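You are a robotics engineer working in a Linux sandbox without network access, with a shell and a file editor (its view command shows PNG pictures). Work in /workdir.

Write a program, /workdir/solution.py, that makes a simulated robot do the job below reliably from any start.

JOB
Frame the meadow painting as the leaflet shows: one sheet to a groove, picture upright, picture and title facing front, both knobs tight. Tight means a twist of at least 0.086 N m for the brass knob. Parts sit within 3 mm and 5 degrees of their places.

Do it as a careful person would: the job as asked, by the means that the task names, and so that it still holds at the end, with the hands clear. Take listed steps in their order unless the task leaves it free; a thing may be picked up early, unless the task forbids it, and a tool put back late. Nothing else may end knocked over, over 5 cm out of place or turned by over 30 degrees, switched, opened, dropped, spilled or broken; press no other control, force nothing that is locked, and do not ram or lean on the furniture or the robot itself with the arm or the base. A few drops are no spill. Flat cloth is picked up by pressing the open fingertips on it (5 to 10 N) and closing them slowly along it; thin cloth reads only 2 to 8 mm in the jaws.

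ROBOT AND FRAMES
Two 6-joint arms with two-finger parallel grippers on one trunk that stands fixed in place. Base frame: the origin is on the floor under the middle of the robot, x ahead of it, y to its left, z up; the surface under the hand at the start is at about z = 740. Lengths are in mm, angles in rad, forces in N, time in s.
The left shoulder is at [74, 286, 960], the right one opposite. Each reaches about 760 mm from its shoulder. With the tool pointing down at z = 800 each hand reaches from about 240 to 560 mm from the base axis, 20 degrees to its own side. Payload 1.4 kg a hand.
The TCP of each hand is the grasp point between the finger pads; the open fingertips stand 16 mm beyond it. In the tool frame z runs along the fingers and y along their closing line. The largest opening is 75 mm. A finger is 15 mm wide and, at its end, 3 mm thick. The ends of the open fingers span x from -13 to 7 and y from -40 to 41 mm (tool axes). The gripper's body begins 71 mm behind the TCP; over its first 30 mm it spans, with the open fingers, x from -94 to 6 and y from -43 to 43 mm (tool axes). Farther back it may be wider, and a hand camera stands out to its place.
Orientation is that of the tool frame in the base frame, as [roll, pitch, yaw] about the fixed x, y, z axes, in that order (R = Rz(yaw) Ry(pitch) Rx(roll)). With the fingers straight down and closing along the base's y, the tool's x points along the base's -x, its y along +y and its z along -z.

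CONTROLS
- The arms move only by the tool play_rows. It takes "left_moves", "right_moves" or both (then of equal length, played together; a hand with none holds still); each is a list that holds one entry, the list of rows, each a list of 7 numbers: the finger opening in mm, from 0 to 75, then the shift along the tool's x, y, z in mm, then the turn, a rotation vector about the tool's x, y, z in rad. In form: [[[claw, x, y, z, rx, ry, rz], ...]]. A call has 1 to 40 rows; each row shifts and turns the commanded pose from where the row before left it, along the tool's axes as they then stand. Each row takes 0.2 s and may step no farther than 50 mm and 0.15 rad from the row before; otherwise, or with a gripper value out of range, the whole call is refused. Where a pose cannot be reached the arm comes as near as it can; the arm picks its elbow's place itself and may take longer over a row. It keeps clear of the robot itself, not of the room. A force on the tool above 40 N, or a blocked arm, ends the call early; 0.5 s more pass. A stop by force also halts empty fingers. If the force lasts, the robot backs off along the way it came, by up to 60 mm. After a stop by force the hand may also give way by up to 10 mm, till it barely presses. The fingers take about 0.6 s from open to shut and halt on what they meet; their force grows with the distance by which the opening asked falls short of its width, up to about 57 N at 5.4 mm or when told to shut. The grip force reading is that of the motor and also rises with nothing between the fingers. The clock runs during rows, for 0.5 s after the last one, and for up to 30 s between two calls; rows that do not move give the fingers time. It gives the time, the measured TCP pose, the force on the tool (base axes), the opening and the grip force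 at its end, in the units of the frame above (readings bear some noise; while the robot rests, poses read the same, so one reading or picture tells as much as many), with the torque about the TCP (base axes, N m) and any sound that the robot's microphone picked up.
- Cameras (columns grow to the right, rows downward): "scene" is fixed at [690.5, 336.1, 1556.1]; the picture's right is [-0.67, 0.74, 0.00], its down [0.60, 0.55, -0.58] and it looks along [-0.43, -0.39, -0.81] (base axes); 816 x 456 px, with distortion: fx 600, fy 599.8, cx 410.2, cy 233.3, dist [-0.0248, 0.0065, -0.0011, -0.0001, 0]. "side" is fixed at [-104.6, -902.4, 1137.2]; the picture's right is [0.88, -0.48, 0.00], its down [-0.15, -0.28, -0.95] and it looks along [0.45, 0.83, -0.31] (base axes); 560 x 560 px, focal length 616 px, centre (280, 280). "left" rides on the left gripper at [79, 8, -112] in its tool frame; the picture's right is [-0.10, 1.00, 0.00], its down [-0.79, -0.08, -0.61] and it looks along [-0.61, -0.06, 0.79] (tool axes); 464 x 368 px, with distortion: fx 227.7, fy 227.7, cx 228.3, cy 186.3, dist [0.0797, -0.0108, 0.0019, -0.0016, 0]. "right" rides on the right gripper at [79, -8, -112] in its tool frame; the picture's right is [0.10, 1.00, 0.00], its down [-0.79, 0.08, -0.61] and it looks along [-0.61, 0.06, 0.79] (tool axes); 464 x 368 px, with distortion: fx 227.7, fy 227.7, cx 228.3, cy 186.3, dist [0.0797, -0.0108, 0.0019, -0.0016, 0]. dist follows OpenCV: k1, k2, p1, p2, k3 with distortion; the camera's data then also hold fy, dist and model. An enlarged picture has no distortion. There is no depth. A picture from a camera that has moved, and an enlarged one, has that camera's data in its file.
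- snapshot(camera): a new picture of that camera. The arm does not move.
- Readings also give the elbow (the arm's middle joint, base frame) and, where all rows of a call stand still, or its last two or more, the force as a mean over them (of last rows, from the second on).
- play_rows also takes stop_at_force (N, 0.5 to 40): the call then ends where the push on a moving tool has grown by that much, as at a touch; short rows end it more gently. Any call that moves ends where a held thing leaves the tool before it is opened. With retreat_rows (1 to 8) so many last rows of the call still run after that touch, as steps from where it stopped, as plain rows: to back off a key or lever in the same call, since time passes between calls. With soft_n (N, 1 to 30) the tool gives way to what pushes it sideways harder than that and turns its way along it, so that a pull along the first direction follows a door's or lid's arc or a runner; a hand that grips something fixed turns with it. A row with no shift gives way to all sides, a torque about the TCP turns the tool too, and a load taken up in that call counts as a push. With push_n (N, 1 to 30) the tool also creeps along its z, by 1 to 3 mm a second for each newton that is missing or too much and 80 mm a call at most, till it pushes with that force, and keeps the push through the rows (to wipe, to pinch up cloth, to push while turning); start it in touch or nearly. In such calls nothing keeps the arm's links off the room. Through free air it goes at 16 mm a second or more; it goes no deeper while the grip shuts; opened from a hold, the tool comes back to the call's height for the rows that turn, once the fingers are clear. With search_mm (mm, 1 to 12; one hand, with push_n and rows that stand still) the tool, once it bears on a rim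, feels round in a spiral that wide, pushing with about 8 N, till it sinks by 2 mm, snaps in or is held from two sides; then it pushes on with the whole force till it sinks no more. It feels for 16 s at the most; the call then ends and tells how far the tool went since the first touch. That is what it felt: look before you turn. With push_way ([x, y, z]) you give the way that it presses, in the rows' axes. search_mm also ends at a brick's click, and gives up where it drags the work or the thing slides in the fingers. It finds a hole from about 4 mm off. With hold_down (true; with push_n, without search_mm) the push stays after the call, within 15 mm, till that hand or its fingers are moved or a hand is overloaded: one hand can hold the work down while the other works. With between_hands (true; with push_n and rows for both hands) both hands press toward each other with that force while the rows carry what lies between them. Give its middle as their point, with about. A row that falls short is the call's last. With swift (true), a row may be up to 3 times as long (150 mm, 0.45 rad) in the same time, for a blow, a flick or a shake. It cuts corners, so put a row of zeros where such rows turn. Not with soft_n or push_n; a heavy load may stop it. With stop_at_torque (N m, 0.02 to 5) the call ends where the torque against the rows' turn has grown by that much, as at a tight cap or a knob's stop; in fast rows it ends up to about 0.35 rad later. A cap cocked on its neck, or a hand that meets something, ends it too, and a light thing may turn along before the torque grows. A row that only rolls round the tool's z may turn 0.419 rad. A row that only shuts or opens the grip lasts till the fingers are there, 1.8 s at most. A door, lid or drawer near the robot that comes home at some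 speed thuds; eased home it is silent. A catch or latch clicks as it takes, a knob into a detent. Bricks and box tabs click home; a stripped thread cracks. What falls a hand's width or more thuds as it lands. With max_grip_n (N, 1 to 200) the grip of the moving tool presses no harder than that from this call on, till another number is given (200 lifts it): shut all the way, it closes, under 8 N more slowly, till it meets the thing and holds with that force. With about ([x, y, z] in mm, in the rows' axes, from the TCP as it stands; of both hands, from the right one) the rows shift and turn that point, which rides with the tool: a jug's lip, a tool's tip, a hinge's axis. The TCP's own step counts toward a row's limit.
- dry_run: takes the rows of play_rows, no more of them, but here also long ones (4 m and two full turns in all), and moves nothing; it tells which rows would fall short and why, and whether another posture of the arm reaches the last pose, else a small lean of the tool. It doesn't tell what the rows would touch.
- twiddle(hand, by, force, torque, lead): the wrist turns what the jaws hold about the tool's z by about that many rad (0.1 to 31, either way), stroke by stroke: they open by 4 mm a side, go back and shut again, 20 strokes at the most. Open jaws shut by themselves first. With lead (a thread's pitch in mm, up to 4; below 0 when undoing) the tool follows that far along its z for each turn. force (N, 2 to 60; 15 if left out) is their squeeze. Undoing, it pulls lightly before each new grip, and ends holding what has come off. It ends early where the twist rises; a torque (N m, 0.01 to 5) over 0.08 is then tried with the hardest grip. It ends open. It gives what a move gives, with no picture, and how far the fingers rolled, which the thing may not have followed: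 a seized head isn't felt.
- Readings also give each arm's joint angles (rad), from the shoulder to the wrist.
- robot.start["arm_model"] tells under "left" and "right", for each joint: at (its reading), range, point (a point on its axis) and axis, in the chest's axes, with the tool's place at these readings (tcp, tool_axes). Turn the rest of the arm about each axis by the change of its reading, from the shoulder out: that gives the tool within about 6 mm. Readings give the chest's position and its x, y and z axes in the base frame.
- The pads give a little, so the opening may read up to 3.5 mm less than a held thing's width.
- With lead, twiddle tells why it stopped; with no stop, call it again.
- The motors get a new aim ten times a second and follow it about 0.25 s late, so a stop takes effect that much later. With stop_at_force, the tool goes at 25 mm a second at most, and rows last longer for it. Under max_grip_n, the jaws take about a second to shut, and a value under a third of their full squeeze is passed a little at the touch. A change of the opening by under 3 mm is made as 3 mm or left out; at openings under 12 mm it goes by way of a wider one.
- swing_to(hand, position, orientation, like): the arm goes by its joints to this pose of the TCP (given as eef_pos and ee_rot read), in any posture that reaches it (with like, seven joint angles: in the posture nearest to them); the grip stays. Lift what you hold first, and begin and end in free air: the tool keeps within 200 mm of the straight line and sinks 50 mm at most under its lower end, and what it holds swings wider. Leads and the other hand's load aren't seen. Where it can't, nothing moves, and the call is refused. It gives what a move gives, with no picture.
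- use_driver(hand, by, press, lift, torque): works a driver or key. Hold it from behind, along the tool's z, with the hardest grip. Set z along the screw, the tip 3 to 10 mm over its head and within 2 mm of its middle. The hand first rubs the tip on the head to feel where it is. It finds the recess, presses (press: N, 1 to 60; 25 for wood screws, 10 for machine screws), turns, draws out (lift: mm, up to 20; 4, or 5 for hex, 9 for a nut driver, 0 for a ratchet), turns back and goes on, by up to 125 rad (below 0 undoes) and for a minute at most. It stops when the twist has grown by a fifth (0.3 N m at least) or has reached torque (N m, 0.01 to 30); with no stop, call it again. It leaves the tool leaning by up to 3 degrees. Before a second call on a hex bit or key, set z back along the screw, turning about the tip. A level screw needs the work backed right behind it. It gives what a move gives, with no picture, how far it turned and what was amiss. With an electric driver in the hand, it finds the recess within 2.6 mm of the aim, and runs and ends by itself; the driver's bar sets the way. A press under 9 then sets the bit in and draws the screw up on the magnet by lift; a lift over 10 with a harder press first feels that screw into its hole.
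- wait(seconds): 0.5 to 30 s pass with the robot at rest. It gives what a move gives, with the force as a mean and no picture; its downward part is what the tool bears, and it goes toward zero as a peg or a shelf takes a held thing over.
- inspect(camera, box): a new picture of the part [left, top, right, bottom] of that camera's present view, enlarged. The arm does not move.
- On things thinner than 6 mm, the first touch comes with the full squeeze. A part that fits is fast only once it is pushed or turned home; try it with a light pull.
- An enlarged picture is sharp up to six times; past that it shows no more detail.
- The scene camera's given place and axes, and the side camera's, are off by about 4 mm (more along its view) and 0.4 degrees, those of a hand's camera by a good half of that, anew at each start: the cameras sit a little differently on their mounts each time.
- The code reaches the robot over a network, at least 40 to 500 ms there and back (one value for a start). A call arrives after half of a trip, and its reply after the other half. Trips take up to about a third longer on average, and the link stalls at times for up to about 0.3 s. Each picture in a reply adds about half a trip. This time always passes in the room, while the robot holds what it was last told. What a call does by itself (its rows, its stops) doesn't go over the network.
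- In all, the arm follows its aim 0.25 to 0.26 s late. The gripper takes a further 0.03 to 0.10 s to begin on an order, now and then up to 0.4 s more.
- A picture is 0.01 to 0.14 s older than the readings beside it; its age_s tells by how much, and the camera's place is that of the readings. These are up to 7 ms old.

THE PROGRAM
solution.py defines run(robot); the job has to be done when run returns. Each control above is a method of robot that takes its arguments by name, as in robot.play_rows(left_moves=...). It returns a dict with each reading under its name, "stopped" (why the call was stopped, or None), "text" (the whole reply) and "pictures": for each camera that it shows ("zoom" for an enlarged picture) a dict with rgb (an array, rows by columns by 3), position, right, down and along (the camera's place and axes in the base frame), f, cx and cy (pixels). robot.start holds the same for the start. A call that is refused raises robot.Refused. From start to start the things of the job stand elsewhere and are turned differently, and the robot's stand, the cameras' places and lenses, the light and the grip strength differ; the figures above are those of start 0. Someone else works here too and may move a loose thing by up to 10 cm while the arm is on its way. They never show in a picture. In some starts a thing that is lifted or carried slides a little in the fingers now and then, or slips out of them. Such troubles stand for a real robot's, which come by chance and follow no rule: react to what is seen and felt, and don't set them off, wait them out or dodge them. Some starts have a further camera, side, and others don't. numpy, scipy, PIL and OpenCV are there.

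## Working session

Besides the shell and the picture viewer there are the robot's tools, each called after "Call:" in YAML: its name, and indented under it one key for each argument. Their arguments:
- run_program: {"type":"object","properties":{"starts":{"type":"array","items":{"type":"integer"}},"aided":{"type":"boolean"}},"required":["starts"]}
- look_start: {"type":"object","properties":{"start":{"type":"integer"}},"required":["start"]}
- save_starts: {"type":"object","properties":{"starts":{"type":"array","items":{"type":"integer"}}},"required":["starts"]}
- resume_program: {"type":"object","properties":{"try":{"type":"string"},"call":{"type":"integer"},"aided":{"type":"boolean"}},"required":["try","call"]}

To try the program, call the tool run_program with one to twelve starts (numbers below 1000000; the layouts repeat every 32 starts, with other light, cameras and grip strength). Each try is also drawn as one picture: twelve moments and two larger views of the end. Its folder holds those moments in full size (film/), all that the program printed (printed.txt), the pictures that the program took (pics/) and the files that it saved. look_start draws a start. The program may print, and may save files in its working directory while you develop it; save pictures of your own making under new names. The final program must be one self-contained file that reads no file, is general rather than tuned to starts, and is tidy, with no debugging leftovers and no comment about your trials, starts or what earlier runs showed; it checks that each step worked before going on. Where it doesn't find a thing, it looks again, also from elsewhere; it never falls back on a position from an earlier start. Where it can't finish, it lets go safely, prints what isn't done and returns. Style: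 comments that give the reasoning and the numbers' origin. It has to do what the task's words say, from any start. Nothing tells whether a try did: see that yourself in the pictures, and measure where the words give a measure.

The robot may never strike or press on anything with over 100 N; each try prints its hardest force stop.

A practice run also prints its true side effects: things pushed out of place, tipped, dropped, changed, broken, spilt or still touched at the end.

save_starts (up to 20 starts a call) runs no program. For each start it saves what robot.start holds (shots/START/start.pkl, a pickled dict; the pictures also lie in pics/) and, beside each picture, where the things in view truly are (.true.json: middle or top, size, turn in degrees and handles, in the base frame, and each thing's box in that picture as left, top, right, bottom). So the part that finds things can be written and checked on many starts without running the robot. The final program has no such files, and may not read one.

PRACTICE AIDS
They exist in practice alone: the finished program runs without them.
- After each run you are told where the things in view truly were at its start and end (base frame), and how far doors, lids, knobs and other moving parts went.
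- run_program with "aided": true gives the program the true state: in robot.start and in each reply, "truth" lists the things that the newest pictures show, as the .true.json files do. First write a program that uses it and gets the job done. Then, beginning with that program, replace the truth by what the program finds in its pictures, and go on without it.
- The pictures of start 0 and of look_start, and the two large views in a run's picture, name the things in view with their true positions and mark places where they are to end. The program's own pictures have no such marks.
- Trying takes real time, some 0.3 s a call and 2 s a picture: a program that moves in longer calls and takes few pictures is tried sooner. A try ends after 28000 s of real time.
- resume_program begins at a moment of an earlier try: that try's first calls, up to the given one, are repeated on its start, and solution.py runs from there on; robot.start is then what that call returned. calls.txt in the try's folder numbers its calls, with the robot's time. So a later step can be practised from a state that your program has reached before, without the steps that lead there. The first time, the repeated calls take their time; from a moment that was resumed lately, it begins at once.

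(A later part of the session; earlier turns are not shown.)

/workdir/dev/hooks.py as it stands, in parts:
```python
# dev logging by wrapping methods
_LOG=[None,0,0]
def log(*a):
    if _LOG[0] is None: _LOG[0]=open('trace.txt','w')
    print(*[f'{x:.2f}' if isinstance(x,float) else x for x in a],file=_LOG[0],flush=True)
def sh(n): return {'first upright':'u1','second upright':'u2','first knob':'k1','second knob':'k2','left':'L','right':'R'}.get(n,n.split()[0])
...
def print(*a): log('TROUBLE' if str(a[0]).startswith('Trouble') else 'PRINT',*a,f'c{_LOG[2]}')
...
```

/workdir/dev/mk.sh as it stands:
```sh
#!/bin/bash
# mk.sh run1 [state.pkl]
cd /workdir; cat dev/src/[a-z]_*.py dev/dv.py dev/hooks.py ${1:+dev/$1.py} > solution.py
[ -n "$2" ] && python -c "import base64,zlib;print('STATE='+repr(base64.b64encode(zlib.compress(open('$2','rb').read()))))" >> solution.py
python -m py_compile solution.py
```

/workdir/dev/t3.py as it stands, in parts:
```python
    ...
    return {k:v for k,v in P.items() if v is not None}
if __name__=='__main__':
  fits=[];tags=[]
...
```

```bash
cd /workdir; cat dev/dv.py dev/off.py dev/t25.py dev/sum.sh dev/tr.sh dev/ml.py; ls runs shots
```

```text
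# dev helpers (exec after the src files)
import pickle,time,json,sys,os
from PIL import Image,ImageDraw
np.set_printoptions(precision=2, suppress=True, linewidth=200)
def overlay(view,poses,scale=1,text='',col=None):
    view.trace(poses,5);px=view.project(poses)
    im=cv2.resize(view.picture.rgb,None,fx=scale,fy=scale,interpolation=cv2.INTER_CUBIC)
    off,w=view.match(px,1.2)
    for p,o,k in zip(px,off,w):
        c=(0,200,0) if abs(o)<1 and k>0.3 else (255,0,0)
        cv2.circle(im,(int(round((p[0]+.5)*scale*4-2)),int(round((p[1]+.5)*scale*4-2))),3,col or c,-1,cv2.LINE_AA,2)
    cv2.putText(im,text,(3,14),0,0.45,(0,0,255),1,cv2.LINE_AA)
    return im
def mont(ims,out='m0.png',cols=3,w=None):
    ims=[Image.fromarray(i) if not isinstance(i,Image.Image) else i for i in ims]
    if w: ims=[i.resize((w,int(i.height*w/i.width)),Image.LANCZOS) for i in ims]
    cw=max(i.width for i in ims);ch=max(i.height for i in ims);rows=(len(ims)+cols-1)//cols
    W=Image.new('RGB',(cw*cols,ch*rows))
    for k,i in enumerate(ims): W.paste(i,((k%cols)*cw,(k//cols)*ch))
    W.save(out)
def rpose(r,h): return frame(Rotation.from_euler('xyz',r[h+'_ee_rot']).as_matrix(), r[h+'_eef_pos'])
def six(T): s=untwist(T); return np.r_[s[:3],s[3:]/DEG]
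def tpose(t,dz=0): return level(t['centre'][0],t['centre'][1],t['centre'][2]+dz,t['yaw']+90)
def fit_dims(make,dims,fits,rounds=4,sig=None):
    """make(dims)->{name:shape}; fits: list of Fit. Joint GN on dims with per-fit poses marginalised."""
    keys=[k for k in dims if sig is None or k in sig];d0=dict(dims)
    for it in range(rounds):
        reach=[3,2,1.5,1.2,1.2,1.2,1.2,1.2][min(it,7)]
        H=np.diag([1/(sig[k] if sig else 1.)**2 for k in keys]);g=H@np.array([d0[k]-dims[k] for k in keys])
        shp=make(dims);alt=[make({**dims,k:dims[k]+0.01}) for k in keys]
        for F in fits:
            for v in F.views: v.bodies={n:(shp.get(n.rstrip('0123456789'),s),c) for n,(s,c) in v.bodies.items()}
            F.refine((reach,));found=F.linearise(4);poses=F.poses();A=[];B=[];O=[];W=[]
            for v,(px,rate) in zip(F.views,found):
                if not len(px): continue
                o,w=v.match(px,reach);D=np.zeros((len(px),len(keys)));base=dict(v.points)
                for n,(s,c) in v.bodies.items():
                    b=n.rstrip('0123456789')
                    if b not in shp or not len(base[n]): continue
                    eye=(inv(place(poses,c))@place(poses,v.camera))[:3,3];E=s.outline(eye);P=base[n];d=E[:,1]-E[:,0]
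                    t=np.clip(np.einsum('nek,ek->ne',P[:,None]-E[:,0],d)/np.maximum((d*d).sum(1),1e-9),0,1)
                    e=np.linalg.norm(P[:,None]-E[:,0]-t[...,None]*d,axis=2).argmin(1);t=t[np.arange(len(P)),e][:,None]
                    for j,a in enumerate(alt):
                        E2=a[b].outline(eye);v.points[n]=E2[e,0]*(1-t)+E2[e,1]*t
                        D[:,j]+=((v.project(poses)-px)*v.normals).sum(1)/0.01
                    v.points[n]=base[n]
                A.append(np.einsum('nk,nkd->nd',v.normals,rate));B.append(D);O.append(o);W.append(w/(1+(o/(0.6*reach))**2)**2)
            if not A: continue
            A,B,O,W=map(np.concatenate,(A,B,O,W))
            Haa=np.eye(A.shape[1])+A.T@(A*W[:,None]);Hab=A.T@(B*W[:,None]);ga=A.T@(W*O)-F.z
            H+=B.T@(B*W[:,None])-Hab.T@np.linalg.solve(Haa,Hab);g+=B.T@(W*O)-Hab.T@np.linalg.solve(Haa,ga)
        st=np.linalg.solve(H,g);sd=np.sqrt(np.diag(np.linalg.inv(H)))
        dims={**dims,**{k:dims[k]+s for k,s in zip(keys,st)}}
    print(' '.join(f'{k}={dims[k]:.2f}({s:.2f})' for k,s in zip(keys,sd)))
    return dims
def true_world(tr):
    t={}
    for x in tr: t.setdefault(x['name'],[]).append(x)
    P=dict(foot=tpose(t['frame foot'][0],11),board=tpose(t['frame parts board'][0],11),rack=tpose(t['sheet rack'][0],-6))
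    for n,(b,T) in STORED.items(): P[n]=P[b]@T
    return P
def all_truth(n):
    t={}
    for f in glob.glob(f'shots/{n}/pics/*.true.json'):
        for x in json.load(open(f))['things']: t[(x['name'],tuple(x['centre']))]=x
    return list(t.values())
def truth_bench(B,tr):
    t={x['name']:x for x in tr};P=true_world(tr);flat=spread((3,3,0),(0,0,1))
    for n in('foot','board','rack'): B.put(n,P[n])
    for n,(b,T) in STORED.items(): B.put(n,T,b)
    if 'frame leaflet' in t: L=tpose(t['frame leaflet']);L[2,3]=740;B.put('leaflet',L@shift(-96.5))
    else: B.put('leaflet',level(P['foot'][0,3]+110,P['foot'][1,3],740))
    for n in('bottom rail','title block'):
        if n in t: B.put(n,tpose(t[n])@turn(Y,t[n]['tilt'])@shift(z=-5 if n[0]=='b' else -4))
    return B
import glob
# offline harness: exec(open('dev/off.py').read())
import glob
for _f in sorted(glob.glob('/workdir/dev/src/[a-z]_*.py'))+['/workdir/dev/dv.py']: exec(compile(open(_f).read(),_f,'exec'))
class Fake:
    class Refused(Exception): pass
    def __init__(s,n):
        s.start=pickle.load(open(f'/workdir/shots/{n}/start.pkl','rb'));s.W=None;s.calls=0;s.rows=0
    def play_rows(s,left_moves=None,right_moves=None,**k):
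        r={'stopped':None};s.calls+=1
        for h,m in(('left',left_moves),('right',right_moves)):
            a=s.W.arms[h];T=a.aim;w=a.claw
            for row in (m[0] if m else []):
                assert np.linalg.norm(row[1:4])<=50 and np.linalg.norm(row[4:])<=0.15,row
                s.rows+=1
            r.update({h+'_eef_pos':T[:3,3],h+'_ee_rot':Rotation.from_matrix(T[:3,:3]).as_euler('xyz'),h+'_gripper_width':w,h+'_contact_force':[0,0,0],h+'_ft_torque':[0,0,0],h+'_grip_force':0})
        return r
def rundir(r,s): return sorted(glob.glob(f'/workdir/runs/*{r}_start{s}'))[-1]
def restore(n,d,cls=None):
    R=Fake(n%32 if os.path.exists(f'/workdir/shots/{n%32}') else 0);W=(cls or Fitter)(R);R.W=W;d=dict(d)
    for h,a in d.pop('arms').items(): W.arms[h].__dict__.update(a)
    d['grasp']={k:Grasps(*v) for k,v in d['grasp'].items()};W.__dict__.update(d);return W
def load_look(r,s,k):
    d,hands,doubts,focus,beside,pics=pickle.load(open(f'{rundir(r,s)}/L{k:03d}.pkl','rb'));W=restore(s,d);P=[]
    for p in pics:
        T=p['pose'];P.append(Picture(dict(rgb=cv2.imdecode(p['jpg'],1),f=p['f'],cx=p['middle'][0]+.5,cy=p['middle'][1]+.5,position=T[:3,3],right=T[:3,0],down=T[:3,1],along=T[:3,2])))
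    W.pics=dict(zip(hands,P));W.picture=lambda arm,focus=None:W.pics[arm.hand]
    return W,[W.arms[h] for h in hands],doubts,focus,beside
def sh(n): return {'first upright':'u1','second upright':'u2','first knob':'k1','second knob':'k2','left':'L','right':'R'}.get(n,n.split()[0])
def show(fit):
    return ' '.join([f"{sh(n)}:{fit.count[n]}/{fit.support[n]:.2f}" for n in fit.count if fit.count[n]]+[f"{sh(n)}{six(inv(fit.prior[n])@fit[n]).round(1).tolist()}".replace(', ',' ').replace('-0.0','0').replace('0.0','0') for n in fit.free if fit.count.get(n,1)])
LEAF={2:(153,10,-12),3:(115,-27,-19),5:(140,52,3),9:(151,4,10),16:(147,14,3)}
def planned(n):
    R=Fake(n);T=all_truth(n);W=truth_bench(Fitter(R),T);R.W=W;W.lost.clear()
    if n in LEAF: x,y,a=LEAF[n];W.put('leaflet',W.pose('foot')@level(x,y,TABLE_Z-FOOT_Z,a))
    for a in W.arms.values(): a.joints=a.goal=a.inverse(PARKED[a.hand])[0];a.aim=PARKED[a.hand]
    g=W.foot_goal()
    if not unhandy(W.pose('foot'))<max(unhandy(g)+.5,1): W.put('foot',g)
    return W
# smoke test of explore's scans on start pictures
exec(open('dev/off.py').read())
R=Fake(3);W=Fitter(R);R.W=W
R.snapshot=lambda camera:{'pictures':R.start['pictures']}
R.inspect=lambda camera,box:{'pictures':{'zoom':R.start['pictures'][camera]}}
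W.survey=lambda:None;t=time.time();W.locate=lambda n:None
W.explore();print(time.time()-t,[six(W.pose(n)).round() for n in LARGE])
ov=W.overview()
for name in('bottom rail','title block'):
    t=time.time();f=[s for m in TILES for s in W.suspects(name,m,ov)];f.sort(key=lambda s:-s[0]);print(name,time.time()-t,[(round(float(l),2),six(p.astype(float)).round()) for l,p in f[:3]])
    print(W.confirm(name,f[0][1]))
print([(t['name'],t['centre']) for t in all_truth(3) if t['name'] in('bottom rail','title block')])
#!/bin/bash
for d in /workdir/runs/$1_start*; do echo -n "== ${d##*_}: "; grep -E "STATE|FAILED|MOVED|REFOUND|STOP|SOUND|TROUBLE|^hand_over|^set_down|^find|^line_up.*True" $d/trace.txt | cut -c1-${2:-120} | sed -E 's/STATE //;s/ call / /;s/^hand_over.*/HO/;s/^set_down.*/SD/;s/^line_up.*/RETRY/' | tr '\n' ';' ; echo; done
#!/bin/bash
# tr.sh RUN START from-pattern nlines [width]
f=$(ls -d /workdir/runs/*$1_start$2|tail -1)/trace.txt
awk -v p="$3" '$0~p{f=1} f' $f | grep -v "^  sight" | head -${4:-40} | cut -c1-${5:-210}
import sys,glob
from PIL import Image
# ml.py out_width RUN:START:Lnum ...
w=int(sys.argv[1]);ims=[]
for a in sys.argv[2:]:
    r,s,n=a.split(':');d=sorted(glob.glob(f'/workdir/runs/*{r}_start{s}'))[-1]
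    im=Image.open(f'{d}/L{int(n):03d}.jpg' if n.isdigit() else glob.glob(f'{d}/{n}*')[0]).convert('RGB');k=w/1392 if n.isdigit() else w/im.width
    ims.append(im.resize((int(im.width*k),int(im.height*k)),Image.LANCZOS))
rows=[[]]
for i in ims:
    if sum(x.width for x in rows[-1])+i.width>max(w,1400): rows.append([])
    rows[-1].append(i)
W=Image.new('RGB',(max(sum(x.width for x in r) for r in rows),sum(max(x.height for x in r) for r in rows)));y=0
for r in rows:
    x=0
    for i in r: W.paste(i,(x,y));x+=i.width
    y+=max(i.height for i in r)
W.save('/workdir/m0.png')
runs:
002_start0
003_start5
004_start0
005_start0
006_start19
006_start5
006_start6
007_start0
007_start7
007_start8
008_start0
008_start8
009_start0
009_start8
010_start6
011_start0
011_start5
011_start6
012_start0
012_start1
012_start5
012_start6
013_start1
014_start1
015_start1
016_start1
017_start1
018_start1
019_start1
020_start1
021_start1
022_start1
023_start1
023_start11
023_start14
023_start3
023_start8
023_start9
024_start1
024_start11
024_start3
024_start8
024_start9
025_start12
025_start13
025_start15
025_start16
025_start2
025_start3
025_start4
025_start51

shots:
0
1
10
11
12
13
14
15
16
17
18
19
2
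3
4
5
6
7
8
9
```

```bash
cd /workdir; python - <<'E'
s=open('dev/hooks.py').read()
s=s.replace("# dev logging by wrapping methods\n","# dev logging by wrapping methods\nimport builtins\n").replace("    print(*[f'{x:.2f}'","    builtins.print(*[f'{x:.2f}'")
open('dev/hooks.py','w').write(s)
E
cat > dev/smoke.py <<'E'
# offline smoke test of the built solution.py (with hooks): fake robot with start pictures
import os,pickle,sys
os.makedirs('/tmp/smoke',exist_ok=True);src=open('/workdir/solution.py').read();os.chdir('/tmp/smoke')
G={'__name__':'sol'};exec(compile(src,'solution.py','exec'),G);np=G['np'];Rot=G['Rotation']
class Fake:
    class Refused(Exception): pass
    def __init__(s,n):
        s.start=pickle.load(open(f'/workdir/shots/{n}/start.pkl','rb'));s.T={h:G['rpose'](s.start,h) for h in('left','right')};s.w=dict(left=75,right=75);s.n=0
    def rep(s):
        r={'stopped':None,'text':''};s.n+=1
        if s.n>int(sys.argv[2]): raise KeyError('enough')
        for h,T in s.T.items(): r.update({h+'_eef_pos':T[:3,3],h+'_ee_rot':Rot.from_matrix(T[:3,:3]).as_euler('xyz'),h+'_gripper_width':s.w[h],h+'_contact_force':[0,0,0],h+'_ft_torque':[0,0,0],h+'_grip_force':0})
        return r
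    def play_rows(s,left_moves=None,right_moves=None,**k):
        for h,m in(('left',left_moves),('right',right_moves)):
            for row in (m[0] if m else []): s.T[h]=s.T[h]@G['twist'](np.array(row[1:]));s.w[h]=row[0]
        return s.rep()
    def snapshot(s,camera): return {**s.rep(),'pictures':s.start['pictures']}
    def inspect(s,camera,box): return {**s.rep(),'pictures':{'zoom':s.start['pictures'][camera]}}
if len(sys.argv)>3: exec(sys.argv[3],G)
G['run'](Fake(int(sys.argv[1])));print(open('trace.txt').read()[-1500:])
E
dev/mk.sh run2; python dev/smoke.py 3 300 "Worker.survey=lambda s:None;Seeker.locate=lambda s,n:None"
```

```text
crash KeyError('last')
-115.] 0.35@389,-141 0.35@387,-167 0.31@417,-134
  suspects [290. 115.] 0.46@263,226 0.45@262,197 0.42@233,149
  suspects [520. 115.] 0.33@444,256 0.33@456,29 0.31@401,258
  suspects [290. 345.] 0.44@263,231 0.40@262,210 0.38@235,191
  suspects [520. 345.] 0.40@395,268 0.34@401,325 0.34@466,344
  suspects [290. 575.] 0.30@268,515 0.30@400,442 0.30@305,554
  suspects [520. 575.] 0.31@402,442 0.28@389,438 0.29@546,667
    rival 73/0.62 s37.0 [265. 202. 740.   0.   0.  -2.]
    rival 67/0.61 s36.5 [266. 226. 740.   0.   0.  -2.]
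    rival 66/0.50 s30.2 [234. 175. 740.   0.   0.  -2.]
    rival 61/0.68 s40.6 [267. 261. 740.   0.   0.  -2.]
    rival 64/0.49 s29.5 [235. 217. 740.   0.   0.  -2.]
    rival 61/0.68 s40.7 [267. 261. 740.   0.   0.  -2.]
    rival 72/0.61 s36.6 [266. 203. 740.   0.   0.  -2.]
    rival 70/0.62 s37.5 [266. 226. 740.   0.   0.  -2.]
    rival 65/0.50 s30.0 [234. 174. 740.   0.   0.  -2.]
  confirm leaflet True [263. 226. 740.   0.   0.  -2.] -> [359. 259. 872.] h-2 lean0 truth None None c100
  L014 confirm leaflet:61/0.68 leaflet[0.6 -0.2 0 0 0 0] L[0.1 0 0.3 0 0 0]
park left c100
park right c101
FAILED Traceback (most recent call last):   File "solution.py", line 2383, in run     else: dev_main(R)           ~~~~~~~~^^^   File "solution.py", line 2403, in dev_main     D['state']=_state(W);D['truth']=_TR['last'];pickle.dump(D,open('tiles.pkl','wb'));save_state(W,'explored')                                     ~~~^^^^^^^^ KeyError: 'last' 
END c126 cpu73
```

Call:
run_program:
  starts: [2,3,4,12,13,15,16,51]
  aided: true

```text
start 2: the program ran to its end; ended at 203 s after 89 calls; force stops 0; side effects: none; picture: runs/026_start2/film.png
truly, at the start (base frame, mm): frame foot middle [491.0, -113.0, 751.0], turned -81.0 degrees; frame upright middle [503.0, -297.0, 845.0], turned -89.0 degrees; frame upright middle [504.0, -367.0, 845.0], turned -89.0 degrees; bottom rail middle [592.0, -189.0, 755.0], turned -83.0 degrees; top rail middle [385.0, -432.0, 771.0], turned -89.0 degrees; title block middle [309.0, -135.0, 752.0], turned -70.0 degrees; clear pane middle [428.0, 235.0, 823.0], turned -78.0 degrees; window mount middle [452.0, 97.0, 823.0], turned -78.0 degrees; meadow painting middle [528.0, 256.0, 823.0], turned -78.0 degrees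; backing board middle [556.0, 119.0, 823.0], turned -78.0 degrees; brass knob middle [378.0, -282.0, 772.0], turned -89.0 degrees; brass knob middle [379.0, -327.0, 772.0], turned -89.0 degrees; sheet rack middle [490.0, 177.0, 755.0], turned -78.0 degrees; frame parts board middle [442.0, -386.0, 750.0], turned -89.0 degrees
truly, at the end (base frame, mm): frame foot middle [491.0, -113.0, 751.0], turned -81.0 degrees; frame upright middle [503.0, -297.0, 845.0], turned -89.0 degrees; frame upright middle [504.0, -367.0, 845.0], turned -89.0 degrees; bottom rail middle [592.0, -189.0, 755.0], turned -83.0 degrees; top rail middle [385.0, -432.0, 771.0], turned -89.0 degrees; title block middle [309.0, -135.0, 752.0], turned -70.0 degrees; clear pane middle [428.0, 235.0, 823.0], turned -78.0 degrees; window mount middle [452.0, 97.0, 823.0], turned -78.0 degrees; meadow painting middle [528.0, 256.0, 823.0], turned -78.0 degrees; backing board middle [556.0, 119.0, 823.0], turned -78.0 degrees; brass knob middle [378.0, -282.0, 772.0], turned -89.0 degrees; brass knob middle [379.0, -327.0, 772.0], turned -89.0 degrees; frame parts board middle [442.0, -386.0, 750.0], turned -89.0 degrees; sheet rack middle [490.0, 177.0, 755.0], turned -78.0 degrees
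crash AttributeError("Can't get local object 'dev_main.<locals>.<lambda>'")

start 3: the program ran to its end; ended at 196 s after 87 calls; force stops 0; side effects: none; picture: runs/026_start3/film.png
truly, at the start (base frame, mm): frame foot middle [512.0, -26.0, 751.0], turned -82.0 degrees; frame upright middle [534.0, -208.0, 845.0], turned -93.0 degrees; frame upright middle [530.0, -278.0, 845.0], turned -93.0 degrees; bottom rail middle [584.0, -392.0, 760.0], turned -55.0 degrees; top rail middle [407.0, -335.0, 771.0], turned -93.0 degrees; title block middle [305.0, -262.0, 752.0], turned 10.0 degrees; clear pane middle [419.0, 316.0, 823.0], turned -88.0 degrees; window mount middle [421.0, 176.0, 823.0], turned -88.0 degrees; meadow painting middle [522.0, 320.0, 823.0], turned -88.0 degrees; backing board middle [527.0, 180.0, 823.0], turned -88.0 degrees; brass knob middle [411.0, -185.0, 772.0], turned -93.0 degrees; brass knob middle [409.0, -230.0, 772.0], turned -93.0 degrees; sheet rack middle [471.0, 248.0, 755.0], turned -88.0 degrees; frame parts board middle [468.0, -293.0, 750.0], turned -93.0 degrees
truly, at the end (base frame, mm): frame foot middle [512.0, -26.0, 751.0], turned -82.0 degrees; frame upright middle [534.0, -208.0, 845.0], turned -93.0 degrees; frame upright middle [530.0, -278.0, 845.0], turned -93.0 degrees; bottom rail middle [584.0, -392.0, 760.0], turned -55.0 degrees; top rail middle [407.0, -335.0, 771.0], turned -93.0 degrees; title block middle [305.0, -262.0, 752.0], turned 10.0 degrees; clear pane middle [419.0, 316.0, 823.0], turned -88.0 degrees; window mount middle [421.0, 176.0, 823.0], turned -88.0 degrees; meadow painting middle [522.0, 320.0, 823.0], turned -88.0 degrees; backing board middle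 [527.0, 180.0, 823.0], turned -88.0 degrees; brass knob middle [411.0, -185.0, 772.0], turned -93.0 degrees; brass knob middle [409.0, -230.0, 772.0], turned -93.0 degrees; frame parts board middle [468.0, -293.0, 750.0], turned -93.0 degrees; sheet rack middle [471.0, 248.0, 755.0], turned -88.0 degrees
crash AttributeError("Can't get local object 'dev_main.<locals>.<lambda>'")

start 4: the program ran to its end; ended at 207 s after 88 calls; force stops 0; side effects: none; picture: runs/026_start4/film.png
truly, at the start (base frame, mm): frame foot middle [459.0, 77.0, 751.0], turned -94.0 degrees; frame upright middle [482.0, -96.0, 845.0], turned -82.0 degrees; frame upright middle [492.0, -166.0, 845.0], turned -82.0 degrees; bottom rail middle [582.0, -221.0, 756.0], turned 127.0 degrees; top rail middle [382.0, -245.0, 771.0], turned -82.0 degrees; title block middle [549.0, 79.0, 752.0], turned -105.0 degrees; clear pane middle [345.0, 417.0, 823.0], turned -82.0 degrees; window mount middle [360.0, 278.0, 823.0], turned -82.0 degrees; meadow painting middle [446.0, 431.0, 823.0], turned -82.0 degrees; backing board middle [465.0, 292.0, 823.0], turned -82.0 degrees; brass knob middle [357.0, -97.0, 772.0], turned -82.0 degrees; brass knob middle [363.0, -142.0, 772.0], turned -82.0 degrees; sheet rack middle [403.0, 354.0, 755.0], turned -82.0 degrees; frame parts board middle [433.0, -192.0, 750.0], turned -82.0 degrees; frame leaflet middle [678.0, 80.0, 873.0], turned -90.0 degrees
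truly, at the end (base frame, mm): frame foot middle [459.0, 77.0, 751.0], turned -94.0 degrees; frame upright middle [482.0, -96.0, 845.0], turned -82.0 degrees; frame upright middle [492.0, -166.0, 845.0], turned -82.0 degrees; bottom rail middle [582.0, -221.0, 756.0], turned 127.0 degrees; top rail middle [382.0, -245.0, 771.0], turned -82.0 degrees; title block middle [549.0, 79.0, 752.0], turned -105.0 degrees; clear pane middle [345.0, 417.0, 823.0], turned -82.0 degrees; window mount middle [360.0, 278.0, 823.0], turned -82.0 degrees; meadow painting middle [446.0, 431.0, 823.0], turned -82.0 degrees; backing board middle [465.0, 292.0, 823.0], turned -82.0 degrees; brass knob middle [357.0, -97.0, 772.0], turned -82.0 degrees; brass knob middle [363.0, -142.0, 772.0], turned -82.0 degrees; sheet rack middle [403.0, 354.0, 755.0], turned -82.0 degrees; frame parts board middle [433.0, -192.0, 750.0], turned -82.0 degrees
crash AttributeError("Can't get local object 'dev_main.<locals>.<lambda>'")

start 12: the program ran to its end; ended at 223 s after 89 calls; force stops 0; side effects: none; picture: runs/026_start12/film.png
truly, at the start (base frame, mm): frame foot middle [379.0, -122.0, 751.0], turned -93.0 degrees; frame upright middle [451.0, -348.0, 845.0], turned -88.0 degrees; frame upright middle [453.0, -418.0, 845.0], turned -88.0 degrees; bottom rail middle [439.0, -501.0, 766.0], turned -88.0 degrees; top rail middle [335.0, -485.0, 771.0], turned -88.0 degrees; title block middle [239.0, -191.0, 752.0], turned -178.0 degrees; clear pane middle [302.0, 218.0, 823.0], turned -97.0 degrees; window mount middle [281.0, 80.0, 823.0], turned -97.0 degrees; meadow painting middle [404.0, 206.0, 823.0], turned -97.0 degrees; backing board middle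 [387.0, 67.0, 823.0], turned -97.0 degrees; brass knob middle [326.0, -335.0, 772.0], turned -88.0 degrees; brass knob middle [328.0, -380.0, 772.0], turned -88.0 degrees; sheet rack middle [342.0, 143.0, 755.0], turned -97.0 degrees; frame parts board middle [392.0, -438.0, 750.0], turned -88.0 degrees; frame leaflet middle [627.0, -142.0, 873.0], turned -97.0 degrees
truly, at the end (base frame, mm): frame foot middle [379.0, -122.0, 751.0], turned -93.0 degrees; frame upright middle [451.0, -348.0, 845.0], turned -88.0 degrees; frame upright middle [453.0, -418.0, 845.0], turned -88.0 degrees; bottom rail middle [439.0, -501.0, 766.0], turned -88.0 degrees; top rail middle [335.0, -485.0, 771.0], turned -88.0 degrees; title block middle [239.0, -191.0, 752.0], turned -178.0 degrees; clear pane middle [302.0, 218.0, 823.0], turned -97.0 degrees; window mount middle [281.0, 80.0, 823.0], turned -97.0 degrees; meadow painting middle [404.0, 206.0, 823.0], turned -97.0 degrees; backing board middle [387.0, 67.0, 823.0], turned -97.0 degrees; brass knob middle [326.0, -335.0, 772.0], turned -88.0 degrees; brass knob middle [328.0, -380.0, 772.0], turned -88.0 degrees; frame parts board middle [392.0, -438.0, 750.0], turned -88.0 degrees; sheet rack middle [342.0, 143.0, 755.0], turned -97.0 degrees
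crash AttributeError("Can't get local object 'dev_main.<locals>.<lambda>'")

start 13: the program ran to its end; ended at 211 s after 89 calls; force stops 0; side effects: none; picture: runs/026_start13/film.png
truly, at the start (base frame, mm): frame foot middle [447.0, -16.0, 751.0], turned -81.0 degrees; frame upright middle [467.0, -234.0, 845.0], turned -88.0 degrees; frame upright middle [469.0, -304.0, 845.0], turned -88.0 degrees; bottom rail middle [529.0, -451.0, 754.0], turned -114.0 degrees; top rail middle [351.0, -371.0, 771.0], turned -88.0 degrees; title block middle [294.0, -136.0, 752.0], turned 170.0 degrees; clear pane middle [390.0, 327.0, 823.0], turned -96.0 degrees; window mount middle [372.0, 188.0, 823.0], turned -96.0 degrees; meadow painting middle [492.0, 316.0, 823.0], turned -96.0 degrees; backing board middle [477.0, 177.0, 823.0], turned -96.0 degrees; brass knob middle [342.0, -221.0, 772.0], turned -88.0 degrees; brass knob middle [344.0, -266.0, 772.0], turned -88.0 degrees; sheet rack middle [431.0, 252.0, 755.0], turned -96.0 degrees; frame parts board middle [407.0, -324.0, 750.0], turned -88.0 degrees; frame leaflet middle [675.0, -40.0, 873.0], turned -88.0 degrees
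truly, at the end (base frame, mm): frame foot middle [447.0, -16.0, 751.0], turned -81.0 degrees; frame upright middle [467.0, -234.0, 845.0], turned -88.0 degrees; frame upright middle [469.0, -304.0, 845.0], turned -88.0 degrees; bottom rail middle [529.0, -451.0, 754.0], turned -114.0 degrees; top rail middle [351.0, -371.0, 771.0], turned -88.0 degrees; title block middle [294.0, -136.0, 752.0], turned 170.0 degrees; clear pane middle [390.0, 327.0, 823.0], turned -96.0 degrees; window mount middle [372.0, 188.0, 823.0], turned -96.0 degrees; meadow painting middle [492.0, 316.0, 823.0], turned -96.0 degrees; backing board middle [477.0, 177.0, 823.0], turned -96.0 degrees; brass knob middle [342.0, -221.0, 772.0], turned -88.0 degrees; brass knob middle [344.0, -266.0, 772.0], turned -88.0 degrees; frame parts board middle [407.0, -324.0, 750.0], turned -88.0 degrees; sheet rack middle [431.0, 252.0, 755.0], turned -96.0 degrees
crash AttributeError("Can't get local object 'dev_main.<locals>.<lambda>'")

start 15: the program ran to its end; ended at 222 s after 88 calls; force stops 0; side effects: none; picture: runs/026_start15/film.png
truly, at the start (base frame, mm): frame foot middle [445.0, -140.0, 751.0], turned -90.0 degrees; frame upright middle [505.0, -336.0, 845.0], turned -102.0 degrees; frame upright middle [490.0, -404.0, 845.0], turned -102.0 degrees; bottom rail middle [337.0, -230.0, 759.0], turned 117.0 degrees; top rail middle [359.0, -441.0, 771.0], turned -102.0 degrees; title block middle [282.0, -53.0, 752.0], turned 73.0 degrees; clear pane middle [378.0, 185.0, 823.0], turned -78.0 degrees; window mount middle [404.0, 48.0, 823.0], turned -78.0 degrees; meadow painting middle [478.0, 207.0, 823.0], turned -78.0 degrees; backing board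 middle [508.0, 70.0, 823.0], turned -78.0 degrees; brass knob middle [387.0, -293.0, 772.0], turned -102.0 degrees; brass knob middle [377.0, -337.0, 772.0], turned -102.0 degrees; sheet rack middle [441.0, 127.0, 755.0], turned -78.0 degrees; frame parts board middle [426.0, -409.0, 750.0], turned -102.0 degrees; frame leaflet middle [690.0, -144.0, 873.0], turned -85.0 degrees
truly, at the end (base frame, mm): frame foot middle [445.0, -140.0, 751.0], turned -90.0 degrees; frame upright middle [505.0, -336.0, 845.0], turned -102.0 degrees; frame upright middle [490.0, -404.0, 845.0], turned -102.0 degrees; bottom rail middle [337.0, -230.0, 759.0], turned 117.0 degrees; top rail middle [359.0, -441.0, 771.0], turned -102.0 degrees; title block middle [282.0, -53.0, 752.0], turned 73.0 degrees; clear pane middle [378.0, 185.0, 823.0], turned -78.0 degrees; window mount middle [404.0, 48.0, 823.0], turned -78.0 degrees; meadow painting middle [478.0, 207.0, 823.0], turned -78.0 degrees; backing board middle [508.0, 70.0, 823.0], turned -78.0 degrees; brass knob middle [387.0, -293.0, 772.0], turned -102.0 degrees; brass knob middle [377.0, -337.0, 772.0], turned -102.0 degrees; frame parts board middle [426.0, -409.0, 750.0], turned -102.0 degrees; sheet rack middle [441.0, 127.0, 755.0], turned -78.0 degrees
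crash AttributeError("Can't get local object 'dev_main.<locals>.<lambda>'")

start 16: the program ran to its end; ended at 235 s after 90 calls; force stops 0; side effects: none; picture: runs/026_start16/film.png
truly, at the start (base frame, mm): frame foot middle [545.0, -140.0, 751.0], turned -90.0 degrees; frame upright middle [562.0, -340.0, 845.0], turned -84.0 degrees; frame upright middle [569.0, -410.0, 845.0], turned -84.0 degrees; bottom rail middle [367.0, -324.0, 755.0], turned 75.0 degrees; top rail middle [456.0, -485.0, 771.0], turned -84.0 degrees; title block middle [528.0, -265.0, 752.0], turned -6.0 degrees; clear pane middle [453.0, 193.0, 823.0], turned -79.0 degrees; window mount middle [477.0, 55.0, 823.0], turned -79.0 degrees; meadow painting middle [554.0, 213.0, 823.0], turned -79.0 degrees; backing board middle [581.0, 76.0, 823.0], turned -79.0 degrees; brass knob middle [437.0, -336.0, 772.0], turned -84.0 degrees; brass knob middle [441.0, -380.0, 772.0], turned -84.0 degrees; sheet rack middle [515.0, 134.0, 755.0], turned -79.0 degrees; frame parts board middle [509.0, -434.0, 750.0], turned -84.0 degrees
truly, at the end (base frame, mm): frame foot middle [545.0, -140.0, 751.0], turned -90.0 degrees; frame upright middle [562.0, -340.0, 845.0], turned -84.0 degrees; frame upright middle [569.0, -410.0, 845.0], turned -84.0 degrees; bottom rail middle [367.0, -324.0, 755.0], turned 75.0 degrees; top rail middle [456.0, -485.0, 771.0], turned -84.0 degrees; title block middle [528.0, -265.0, 752.0], turned -6.0 degrees; clear pane middle [453.0, 193.0, 823.0], turned -79.0 degrees; window mount middle [477.0, 55.0, 823.0], turned -79.0 degrees; meadow painting middle [554.0, 213.0, 823.0], turned -79.0 degrees; backing board middle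 [581.0, 76.0, 823.0], turned -79.0 degrees; brass knob middle [437.0, -336.0, 772.0], turned -84.0 degrees; brass knob middle [441.0, -380.0, 772.0], turned -84.0 degrees; frame parts board middle [509.0, -434.0, 750.0], turned -84.0 degrees
crash AttributeError("Can't get local object 'dev_main.<locals>.<lambda>'")

start 51: the program ran to its end; ended at 184 s after 89 calls; force stops 0; side effects: none; picture: runs/026_start51/film.png
truly, at the start (base frame, mm): frame foot middle [444.0, -118.0, 751.0], turned -81.0 degrees; frame upright middle [524.0, -352.0, 845.0], turned -102.0 degrees; frame upright middle [509.0, -420.0, 845.0], turned -102.0 degrees; bottom rail middle [318.0, -300.0, 756.0], turned -161.0 degrees; top rail middle [378.0, -456.0, 771.0], turned -102.0 degrees; title block middle [328.0, -65.0, 752.0], turned 81.0 degrees; clear pane middle [400.0, 238.0, 823.0], turned -97.0 degrees; window mount middle [380.0, 100.0, 823.0], turned -97.0 degrees; meadow painting middle [502.0, 226.0, 823.0], turned -97.0 degrees; backing board middle [486.0, 87.0, 823.0], turned -97.0 degrees; brass knob middle [407.0, -308.0, 772.0], turned -102.0 degrees; brass knob middle [397.0, -353.0, 772.0], turned -102.0 degrees; frame parts board middle [445.0, -424.0, 750.0], turned -102.0 degrees; sheet rack middle [441.0, 163.0, 755.0], turned -97.0 degrees
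truly, at the end (base frame, mm): frame foot middle [444.0, -118.0, 751.0], turned -81.0 degrees; frame upright middle [524.0, -352.0, 845.0], turned -102.0 degrees; frame upright middle [509.0, -420.0, 845.0], turned -102.0 degrees; bottom rail middle [318.0, -300.0, 756.0], turned -161.0 degrees; top rail middle [378.0, -456.0, 771.0], turned -102.0 degrees; title block middle [328.0, -65.0, 752.0], turned 81.0 degrees; clear pane middle [400.0, 238.0, 823.0], turned -97.0 degrees; window mount middle [380.0, 100.0, 823.0], turned -97.0 degrees; meadow painting middle [502.0, 226.0, 823.0], turned -97.0 degrees; backing board middle [486.0, 87.0, 823.0], turned -97.0 degrees; brass knob middle [407.0, -308.0, 772.0], turned -102.0 degrees; brass knob middle [397.0, -353.0, 772.0], turned -102.0 degrees; frame parts board middle [445.0, -424.0, 750.0], turned -102.0 degrees; sheet rack middle [441.0, 163.0, 755.0], turned -97.0 degrees
crash AttributeError("Can't get local object 'dev_main.<locals>.<lambda>'")
```

```bash
cd /workdir; for s in 2 3 4 12 13 15 16 51; do echo "== $s"; grep -E "^scan|confirm [a-z]+ (True|False)|TROUBLE|^bases|END" runs/026_start$s/trace.txt | cut -c1-170; done; ls runs/026_start3 runs/026_start3/pics | head -90
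```

```text
== 2
scan board [ 443. -386.  751.] h-0 lean0 truth ([442.0, -386.0, 750.0], 1.0, 0)
scan foot [ 490. -111.  752.] h8 lean0 truth ([491.0, -113.0, 751.0], 9.0, 0)
scan rack [489. 178. 756.] h12 lean0 truth ([490.0, 177.0, 755.0], 12.0, 0)
scan leaflet [734. -83. 872.] h-3 lean0 truth None
bases [ 513.9 -116.4    8.7] [ 464.  -389.5    0.7] [513.9 172.7  11.5]
  confirm board True [ 464. -390.  761.    0.    0.    1.] -> [ 464. -389.  751.] h1 lean0 truth ([442.0, -386.0, 750.0], 1.0, 0) None c50
  confirm foot True [ 514. -116.  762.    0.    0.    9.] -> [ 514. -117.  752.] h9 lean0 truth ([491.0, -113.0, 751.0], 9.0, 0) None c54
  confirm rack True [514. 173. 749.   0.   0.  11.] -> [514. 173. 756.] h12 lean0 truth ([490.0, 177.0, 755.0], 12.0, 0) None c58
  confirm leaflet True [643. -79. 740.   0.   0.  -3.] -> [755. -86. 872.] h-3 lean0 truth ([738.0, -84.0, 873.0], -3.0, 0) None c62
END c89 cpu44
== 3
scan board [ 467. -292.  751.] h-3 lean0 truth ([468.0, -293.0, 750.0], -3.0, 0)
scan foot [509. -23. 752.] h8 lean0 truth ([512.0, -26.0, 751.0], 8.0, 0)
scan rack [473. 250. 756.] h2 lean0 truth ([471.0, 248.0, 755.0], 2.0, 0)
scan leaflet [718. -55. 872.] h-11 lean0 truth None
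bases [520.7 -27.    7.7] [ 477.1 -294.1   -2.8] [480.5 245.4   2.3]
  confirm board True [ 477. -294.  761.    0.    0.   -3.] -> [ 477. -295.  751.] h-3 lean0 truth ([468.0, -293.0, 750.0], -3.0, 0) None c49
  confirm foot True [521. -27. 762.   0.   0.   8.] -> [522. -28. 752.] h8 lean0 truth ([512.0, -26.0, 751.0], 8.0, 0) None c53
  confirm rack True [481. 245. 749.   0.   0.   2.] -> [482. 245. 756.] h2 lean0 truth ([471.0, 248.0, 755.0], 2.0, 0) None c57
  confirm leaflet True [628. -39. 740.   0.   0. -11.] -> [731. -56. 872.] h-11 lean0 truth ([724.0, -60.0, 873.0], -11.0, 0) None c61
END c87 cpu44
== 4
scan board [ 443. -195.  751.] h7 lean0 truth ([433.0, -192.0, 750.0], 8.0, 0)
scan foot [468.  75. 752.] h-4 lean0 truth ([459.0, 77.0, 751.0], -4.0, 0)
scan rack [412. 352. 756.] h8 lean0 truth ([403.0, 354.0, 755.0], 8.0, 0)
scan leaflet [683.  76. 872.] h0 lean0 truth ([678.0, 80.0, 873.0], 0.0, 0)
bases [472.7  83.7  -3.6] [ 450.  -185.4    8.5] [414.4 360.5   8.3]
  confirm board True [ 450. -185.  761.    0.    0.    9.] -> [ 451. -185.  751.] h9 lean0 truth ([433.0, -192.0, 750.0], 8.0, 0) None c48
  confirm foot True [473.  84. 762.   0.   0.  -4.] -> [472.  85. 752.] h-4 lean0 truth ([459.0, 77.0, 751.0], -4.0, 0) None c52
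  confirm rack True [414. 361. 749.   0.   0.   8.] -> [414. 360. 756.] h8 lean0 truth ([403.0, 354.0, 755.0], 8.0, 0) None c56
  confirm leaflet True [591.  75. 740.   0.   0.   0.] -> [686.  91. 872.] h1 lean0 truth ([678.0, 80.0, 873.0], 0.0, 0) None c60
END c88 cpu45
== 12
scan board [ 395. -439.  751.] h2 lean0 truth ([392.0, -438.0, 750.0], 2.0, 0)
scan foot [ 373. -119.  752.] h-3 lean0 truth ([379.0, -122.0, 751.0], -3.0, 0)
scan rack [341. 145. 756.] h-7 lean0 truth ([342.0, 143.0, 755.0], -7.0, 0)
scan leaflet [ 617. -142.  872.] h-6 lean0 truth ([627.0, -142.0, 873.0], -7.0, 0)
bases [ 385.4 -123.    -2.9] [ 396.6 -438.5    1.8] [350.4 142.9  -7.3]
  confirm board True [ 397. -439.  761.    0.    0.    2.] -> [ 396. -439.  751.] h2 lean0 truth ([392.0, -438.0, 750.0], 2.0, 0) None c49
  confirm foot True [ 385. -123.  762.    0.    0.   -3.] -> [ 385. -123.  752.] h-3 lean0 truth ([379.0, -122.0, 751.0], -3.0, 0) None c53
  confirm rack True [350. 143. 749.   0.   0.  -7.] -> [349. 143. 756.] h-7 lean0 truth ([342.0, 143.0, 755.0], -7.0, 0) None c57
  confirm leaflet True [ 526. -133.  740.    0.    0.   -6.] -> [ 630. -137.  872.] h-7 lean0 truth ([627.0, -142.0, 873.0], -7.0, 0) None c61
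END c89 cpu68
== 13
scan board [ 409. -319.  751.] h2 lean0 truth ([407.0, -324.0, 750.0], 2.0, 0)
scan foot [449. -13. 752.] h9 lean0 truth ([447.0, -16.0, 751.0], 9.0, 0)
scan rack [435. 263. 756.] h-6 lean0 truth ([431.0, 252.0, 755.0], -6.0, 0)
scan leaflet [675. -41. 872.] h2 lean0 truth ([675.0, -40.0, 873.0], 2.0, 0)
bases [452.1 -13.7   9.5] [ 412.5 -321.5    1.6] [436.2 254.8  -6. ]
  confirm board True [ 412. -321.  761.    0.    0.    2.] -> [ 413. -321.  751.] h2 lean0 truth ([407.0, -324.0, 750.0], 2.0, 0) None c49
  confirm foot True [452. -14. 762.   0.   0.  10.] -> [451. -14. 752.] h10 lean0 truth ([447.0, -16.0, 751.0], 9.0, 0) None c53
  confirm rack True [436. 255. 749.   0.   0.  -6.] -> [436. 254. 756.] h-6 lean0 truth ([431.0, 252.0, 755.0], -6.0, 0) None c57
  confirm leaflet True [584. -44. 740.   0.   0.   2.] -> [677. -40. 872.] h2 lean0 truth ([675.0, -40.0, 873.0], 2.0, 0) None c61
END c89 cpu50
== 15
scan board [ 418. -403.  751.] h-12 lean0 truth ([426.0, -409.0, 750.0], -12.0, 0)
scan foot [ 438. -134.  752.] h1 lean0 truth ([445.0, -140.0, 751.0], 0.0, 0)
scan rack [438. 130. 756.] h12 lean0 truth ([441.0, 127.0, 755.0], 12.0, 0)
scan leaflet [ 688. -137.  872.] h5 lean0 truth ([690.0, -144.0, 873.0], 5.0, 0)
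bases [ 457.3 -143.2   -0.2] [ 436.7 -412.2  -12.2] [454.2 123.7  11.9]
  confirm board True [ 437. -412.  761.    0.    0.  -12.] -> [ 437. -413.  751.] h-12 lean0 truth ([426.0, -409.0, 750.0], -12.0, 0) None c50
  confirm foot True [ 457. -143.  762.    0.    0.   -0.] -> [ 457. -144.  752.] h-0 lean0 truth ([445.0, -140.0, 751.0], 0.0, 0) None c54
  confirm rack True [454. 124. 749.   0.   0.  12.] -> [454. 123. 756.] h12 lean0 truth ([441.0, 127.0, 755.0], 12.0, 0) None c58
  confirm leaflet True [ 597. -145.  740.    0.    0.    5.] -> [ 701. -144.  872.] h5 lean0 truth ([690.0, -144.0, 873.0], 5.0, 0) None c62
END c88 cpu46
== 16
scan board [ 517. -434.  751.] h6 lean0 truth ([509.0, -434.0, 750.0], 6.0, 0)
scan foot [ 545. -140.  752.] h0 lean0 truth ([545.0, -140.0, 751.0], 0.0, 0)
scan rack [518. 128. 756.] h12 lean0 truth ([515.0, 134.0, 755.0], 11.0, 0)
scan leaflet [ 778. -127.  872.] h2 lean0 truth None
bases [ 554.2 -141.6   -0.3] [ 517.8 -435.3    5.6] [524.9 132.4  11.1]
  confirm board True [ 518. -435.  761.    0.    0.    6.] -> [ 518. -435.  751.] h6 lean0 truth ([509.0, -434.0, 750.0], 6.0, 0) None c50
  confirm foot True [ 554. -142.  762.    0.    0.   -0.] -> [ 555. -143.  752.] h-0 lean0 truth ([545.0, -140.0, 751.0], 0.0, 0) None c54
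  confirm rack True [525. 132. 749.   0.   0.  11.] -> [524. 131. 756.] h11 lean0 truth ([515.0, 134.0, 755.0], 11.0, 0) None c58
  confirm leaflet True [ 687. -130.  740.    0.    0.    2.] -> [ 791. -117.  872.] h2 lean0 truth ([784.0, -120.0, 873.0], 2.0, 0) None c62
END c90 cpu46
== 51
scan board [ 443. -430.  751.] h-12 lean0 truth ([445.0, -424.0, 750.0], -12.0, 0)
scan foot [ 441. -131.  752.] h9 lean0 truth ([444.0, -118.0, 751.0], 9.0, 0)
scan rack [436. 152. 756.] h-7 lean0 truth ([441.0, 163.0, 755.0], -7.0, 0)
scan leaflet [ 684. -164.  872.] h-0 lean0 truth None
bases [ 438.8 -120.7    8.4] [ 436.4 -426.6  -12.9] [438.2 160.9  -7.1]
  confirm board True [ 436. -427.  761.    0.    0.  -13.] -> [ 436. -427.  751.] h-13 lean0 truth ([445.0, -424.0, 750.0], -12.0, 0) None c50
  confirm foot True [ 439. -121.  762.    0.    0.    8.] -> [ 439. -120.  752.] h8 lean0 truth ([444.0, -118.0, 751.0], 9.0, 0) None c54
  confirm rack True [438. 161. 749.   0.   0.  -7.] -> [437. 160. 756.] h-7 lean0 truth ([441.0, 163.0, 755.0], -7.0, 0) None c58
  confirm leaflet True [ 593. -164.  740.    0.    0.   -0.] -> [ 678. -160.  872.] h-1 lean0 truth ([691.0, -155.0, 873.0], -1.0, 0) None c62
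END c89 cpu46
runs/026_start3:
L001.jpg
L002.jpg
L003.jpg
L004.jpg
calls.txt
film
film.png
jd.pkl
pics
printed.txt
solution.py
tiles.pkl
trace.txt

runs/026_start3/pics:
000_left.json
000_left.png
000_right.json
000_right.png
000_scene.json
000_scene.png
000_side.json
000_side.png
001_scene.json
001_scene.png
002_side.json
002_side.png
006_scene.json
006_scene.png
007_side.json
007_side.png
010_left.json
010_left.png
013_left.json
013_left.png
016_left.json
016_left.png
019_left.json
019_left.png
022_left.json
022_left.png
025_left.json
025_left.png
027_left.json
027_left.png
030_left.json
030_left.png
033_left.json
033_left.png
037_right.json
037_right.png
040_right.json
040_right.png
043_right.json
043_right.png
046_right.json
046_right.png
049_right.json
049_right.png
051_right.json
051_right.png
054_right.json
054_right.png
058_right.json
058_right.png
061_right.json
061_right.png
065_right.json
065_right.png
068_zoom.json
068_zoom.png
070_zoom.json
070_zoom.png
073_zoom.json
073_zoom.png
075_zoom.json
075_zoom.png
078_zoom.json
078_zoom.png
080_right.json
080_right.png
082_right.json
082_right.png
086_scene.json
086_scene.png
087_side.json
087_side.png
088_zoom.json
088_zoom.png
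```

```bash
cd /workdir; grep -h "^flaws" runs/026_start*/trace.txt | cut -c1-150; ls runs/026_start3/pics | tail -n +80 | grep json | tr '\n' ' '; cat runs/026_start3/pics/088_zoom.json; cat runs/026_start3/pics/086_scene.json; tail -30 runs/026_start3/calls.txt | cut -c1-150
```

```text
flaws left [-0.8  0.5 -0.2 -0.4 -3.5 -1.6] [ 8.1  2.2 -0. ] [ 0.3 -1.2  0. ] [-1.5  2.3  4.1]
flaws right [-1.2  0.1  0.4  0.7 -3.2 -0.8] [11.6 -2.3  1.1] [-0.1 -0.9 -0. ] [ 0.2 -0.5  6.3]
flaws left [-0.  -0.4  0.3 -0.4  0.6 -1.5] [ 4.2  0.  -1.1] [-0.  -0.4  0. ] [-1.8 -2.8 -1.9]
flaws right [-1.   0.1  0.5  1.7 -2.3  4. ] [15.8 -0.1  0.4] [ 0.  -0.8 -0. ] [-1.2 -0.6  2.9]
flaws left [-0.3  0.6 -0.2 -1.3 -2.2  1. ] [10.4  2.1  0.6] [-0.1 -1.1  0. ] [-0.3 -0.2 -1.3]
flaws right [-0.2  0.3  0.5 -1.4  0.4  1.4] [ 9.2 -2.2  2.6] [ 0.1 -1.1 -0. ] [-0.4 -0.7  6.6]
flaws left [ 1.2  0.3  0.6 -2.8  2.7  1.1] [ 4.2 -1.6  1. ] [-0.4 -1.4 -0. ] [ 1.1  0.8 -0.5]
flaws right [ 0.4 -0.3  0.4  1.   1.7 -0.7] [16.2  1.7  0.7] [ 0.2 -0.5  0. ] [ 0.3  1.6 -3.6]
flaws left [-0.   0.6 -0.1 -3.5 -1.  -1.2] [10.  -1.6  3.1] [-0.1 -0.9  0. ] [ 0.5 -0.5 -5.6]
flaws right [-0.  -0.2  0.2 -3.3  1.4 -1.7] [9.7 1.5 1.3] [ 0.1 -0.8 -0. ] [ 0.9 -1.4 -0.4]
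flaws left [ 0.1  0.2  0.3  0.5 -0.6  1.5] [17.4 -0.1  0.6] [ 0.1 -0.8 -0. ] [-2.3 -2.8  2.5]
flaws right [ 1.3 -0.3  0.5 -2.6  3.9  3. ] [2.3 0.1 0.3] [ 0.3 -1.1  0. ] [-0.5  2.7  1.5]
flaws left [ 0.2  0.   0.4 -0.5  3.  -3.6] [12.6 -4.1 -0.5] [ 0. -1. -0.] [ 0.3 -1.1 -2.7]
flaws right [ 0.7  0.2 -0.  -2.5 -0.1 -3.5] [7.5 4.1 3.5] [-0.  -0.7  0. ] [-0.6 -0.9 -2.5]
flaws left [ 0.4  0.3  0.2  2.6 -0.4 -2.4] [10.7  2.2 -0.5] [-0.  -0.9 -0. ] [-1.3  1.4 -1.5]
flaws right [0.4 0.1 0.8 2.8 1.7 2.1] [ 9.4 -2.1 -0.5] [ 0.3 -1.   0. ] [-1.2 -0.6  3.5]
092_zoom.json 093_zoom.json 094_zoom.json 095_zoom.json 096_zoom.json 097_zoom.json 098_zoom.json 099_zoom.json 100_zoom.json 101_zoom.json 102_zoom.json 103_zoom.json 104_zoom.json 105_zoom.json 106_zoom.json 107_zoom.json 108_zoom.json 109_zoom.json {"position": [439.8, -1085.7, 1690.1], "right": [1.0, -0.0011, 0.0], "down": [-0.0007, -0.6243, -0.7812], "along": [0.0009, 0.7812, -0.6243], "f": 1775.4, "cx": 745.5, "cy": -212.4, "age_s": 0.11}{"position": [439.8, -1085.7, 1690.1], "right": [1.0, -0.0011, 0.0], "down": [-0.0007, -0.6243, -0.7812], "along": [0.0009, 0.7812, -0.6243], "f": 600.0, "cx": 410.2, "cy": 233.3, "fy": 599.8, "dist": [-0.0248, 0.0065, -0.0011, -0.0001, 0], "model": "radial", "age_s": 0.121}58 176.6 s play_rows
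59 176.7 s snapshot
60 181.7 s play_rows
61 181.8 s snapshot
62 185.9 s play_rows
63 191.1 s play_rows
64 191.2 s snapshot
65 191.4 s snapshot
66 192.0 s inspect
67 192.2 s inspect
68 192.4 s inspect
69 192.6 s inspect
70 192.8 s inspect
71 192.9 s inspect
72 193.1 s inspect
73 193.3 s inspect
74 193.5 s inspect
75 193.7 s inspect
76 193.9 s inspect
77 194.1 s inspect
78 194.2 s inspect
79 194.4 s inspect
80 194.6 s inspect
81 194.8 s inspect
82 195.0 s inspect
83 195.2 s inspect
84 195.4 s inspect
85 195.6 s inspect
86 195.7 s inspect
87 195.9 s inspect
```

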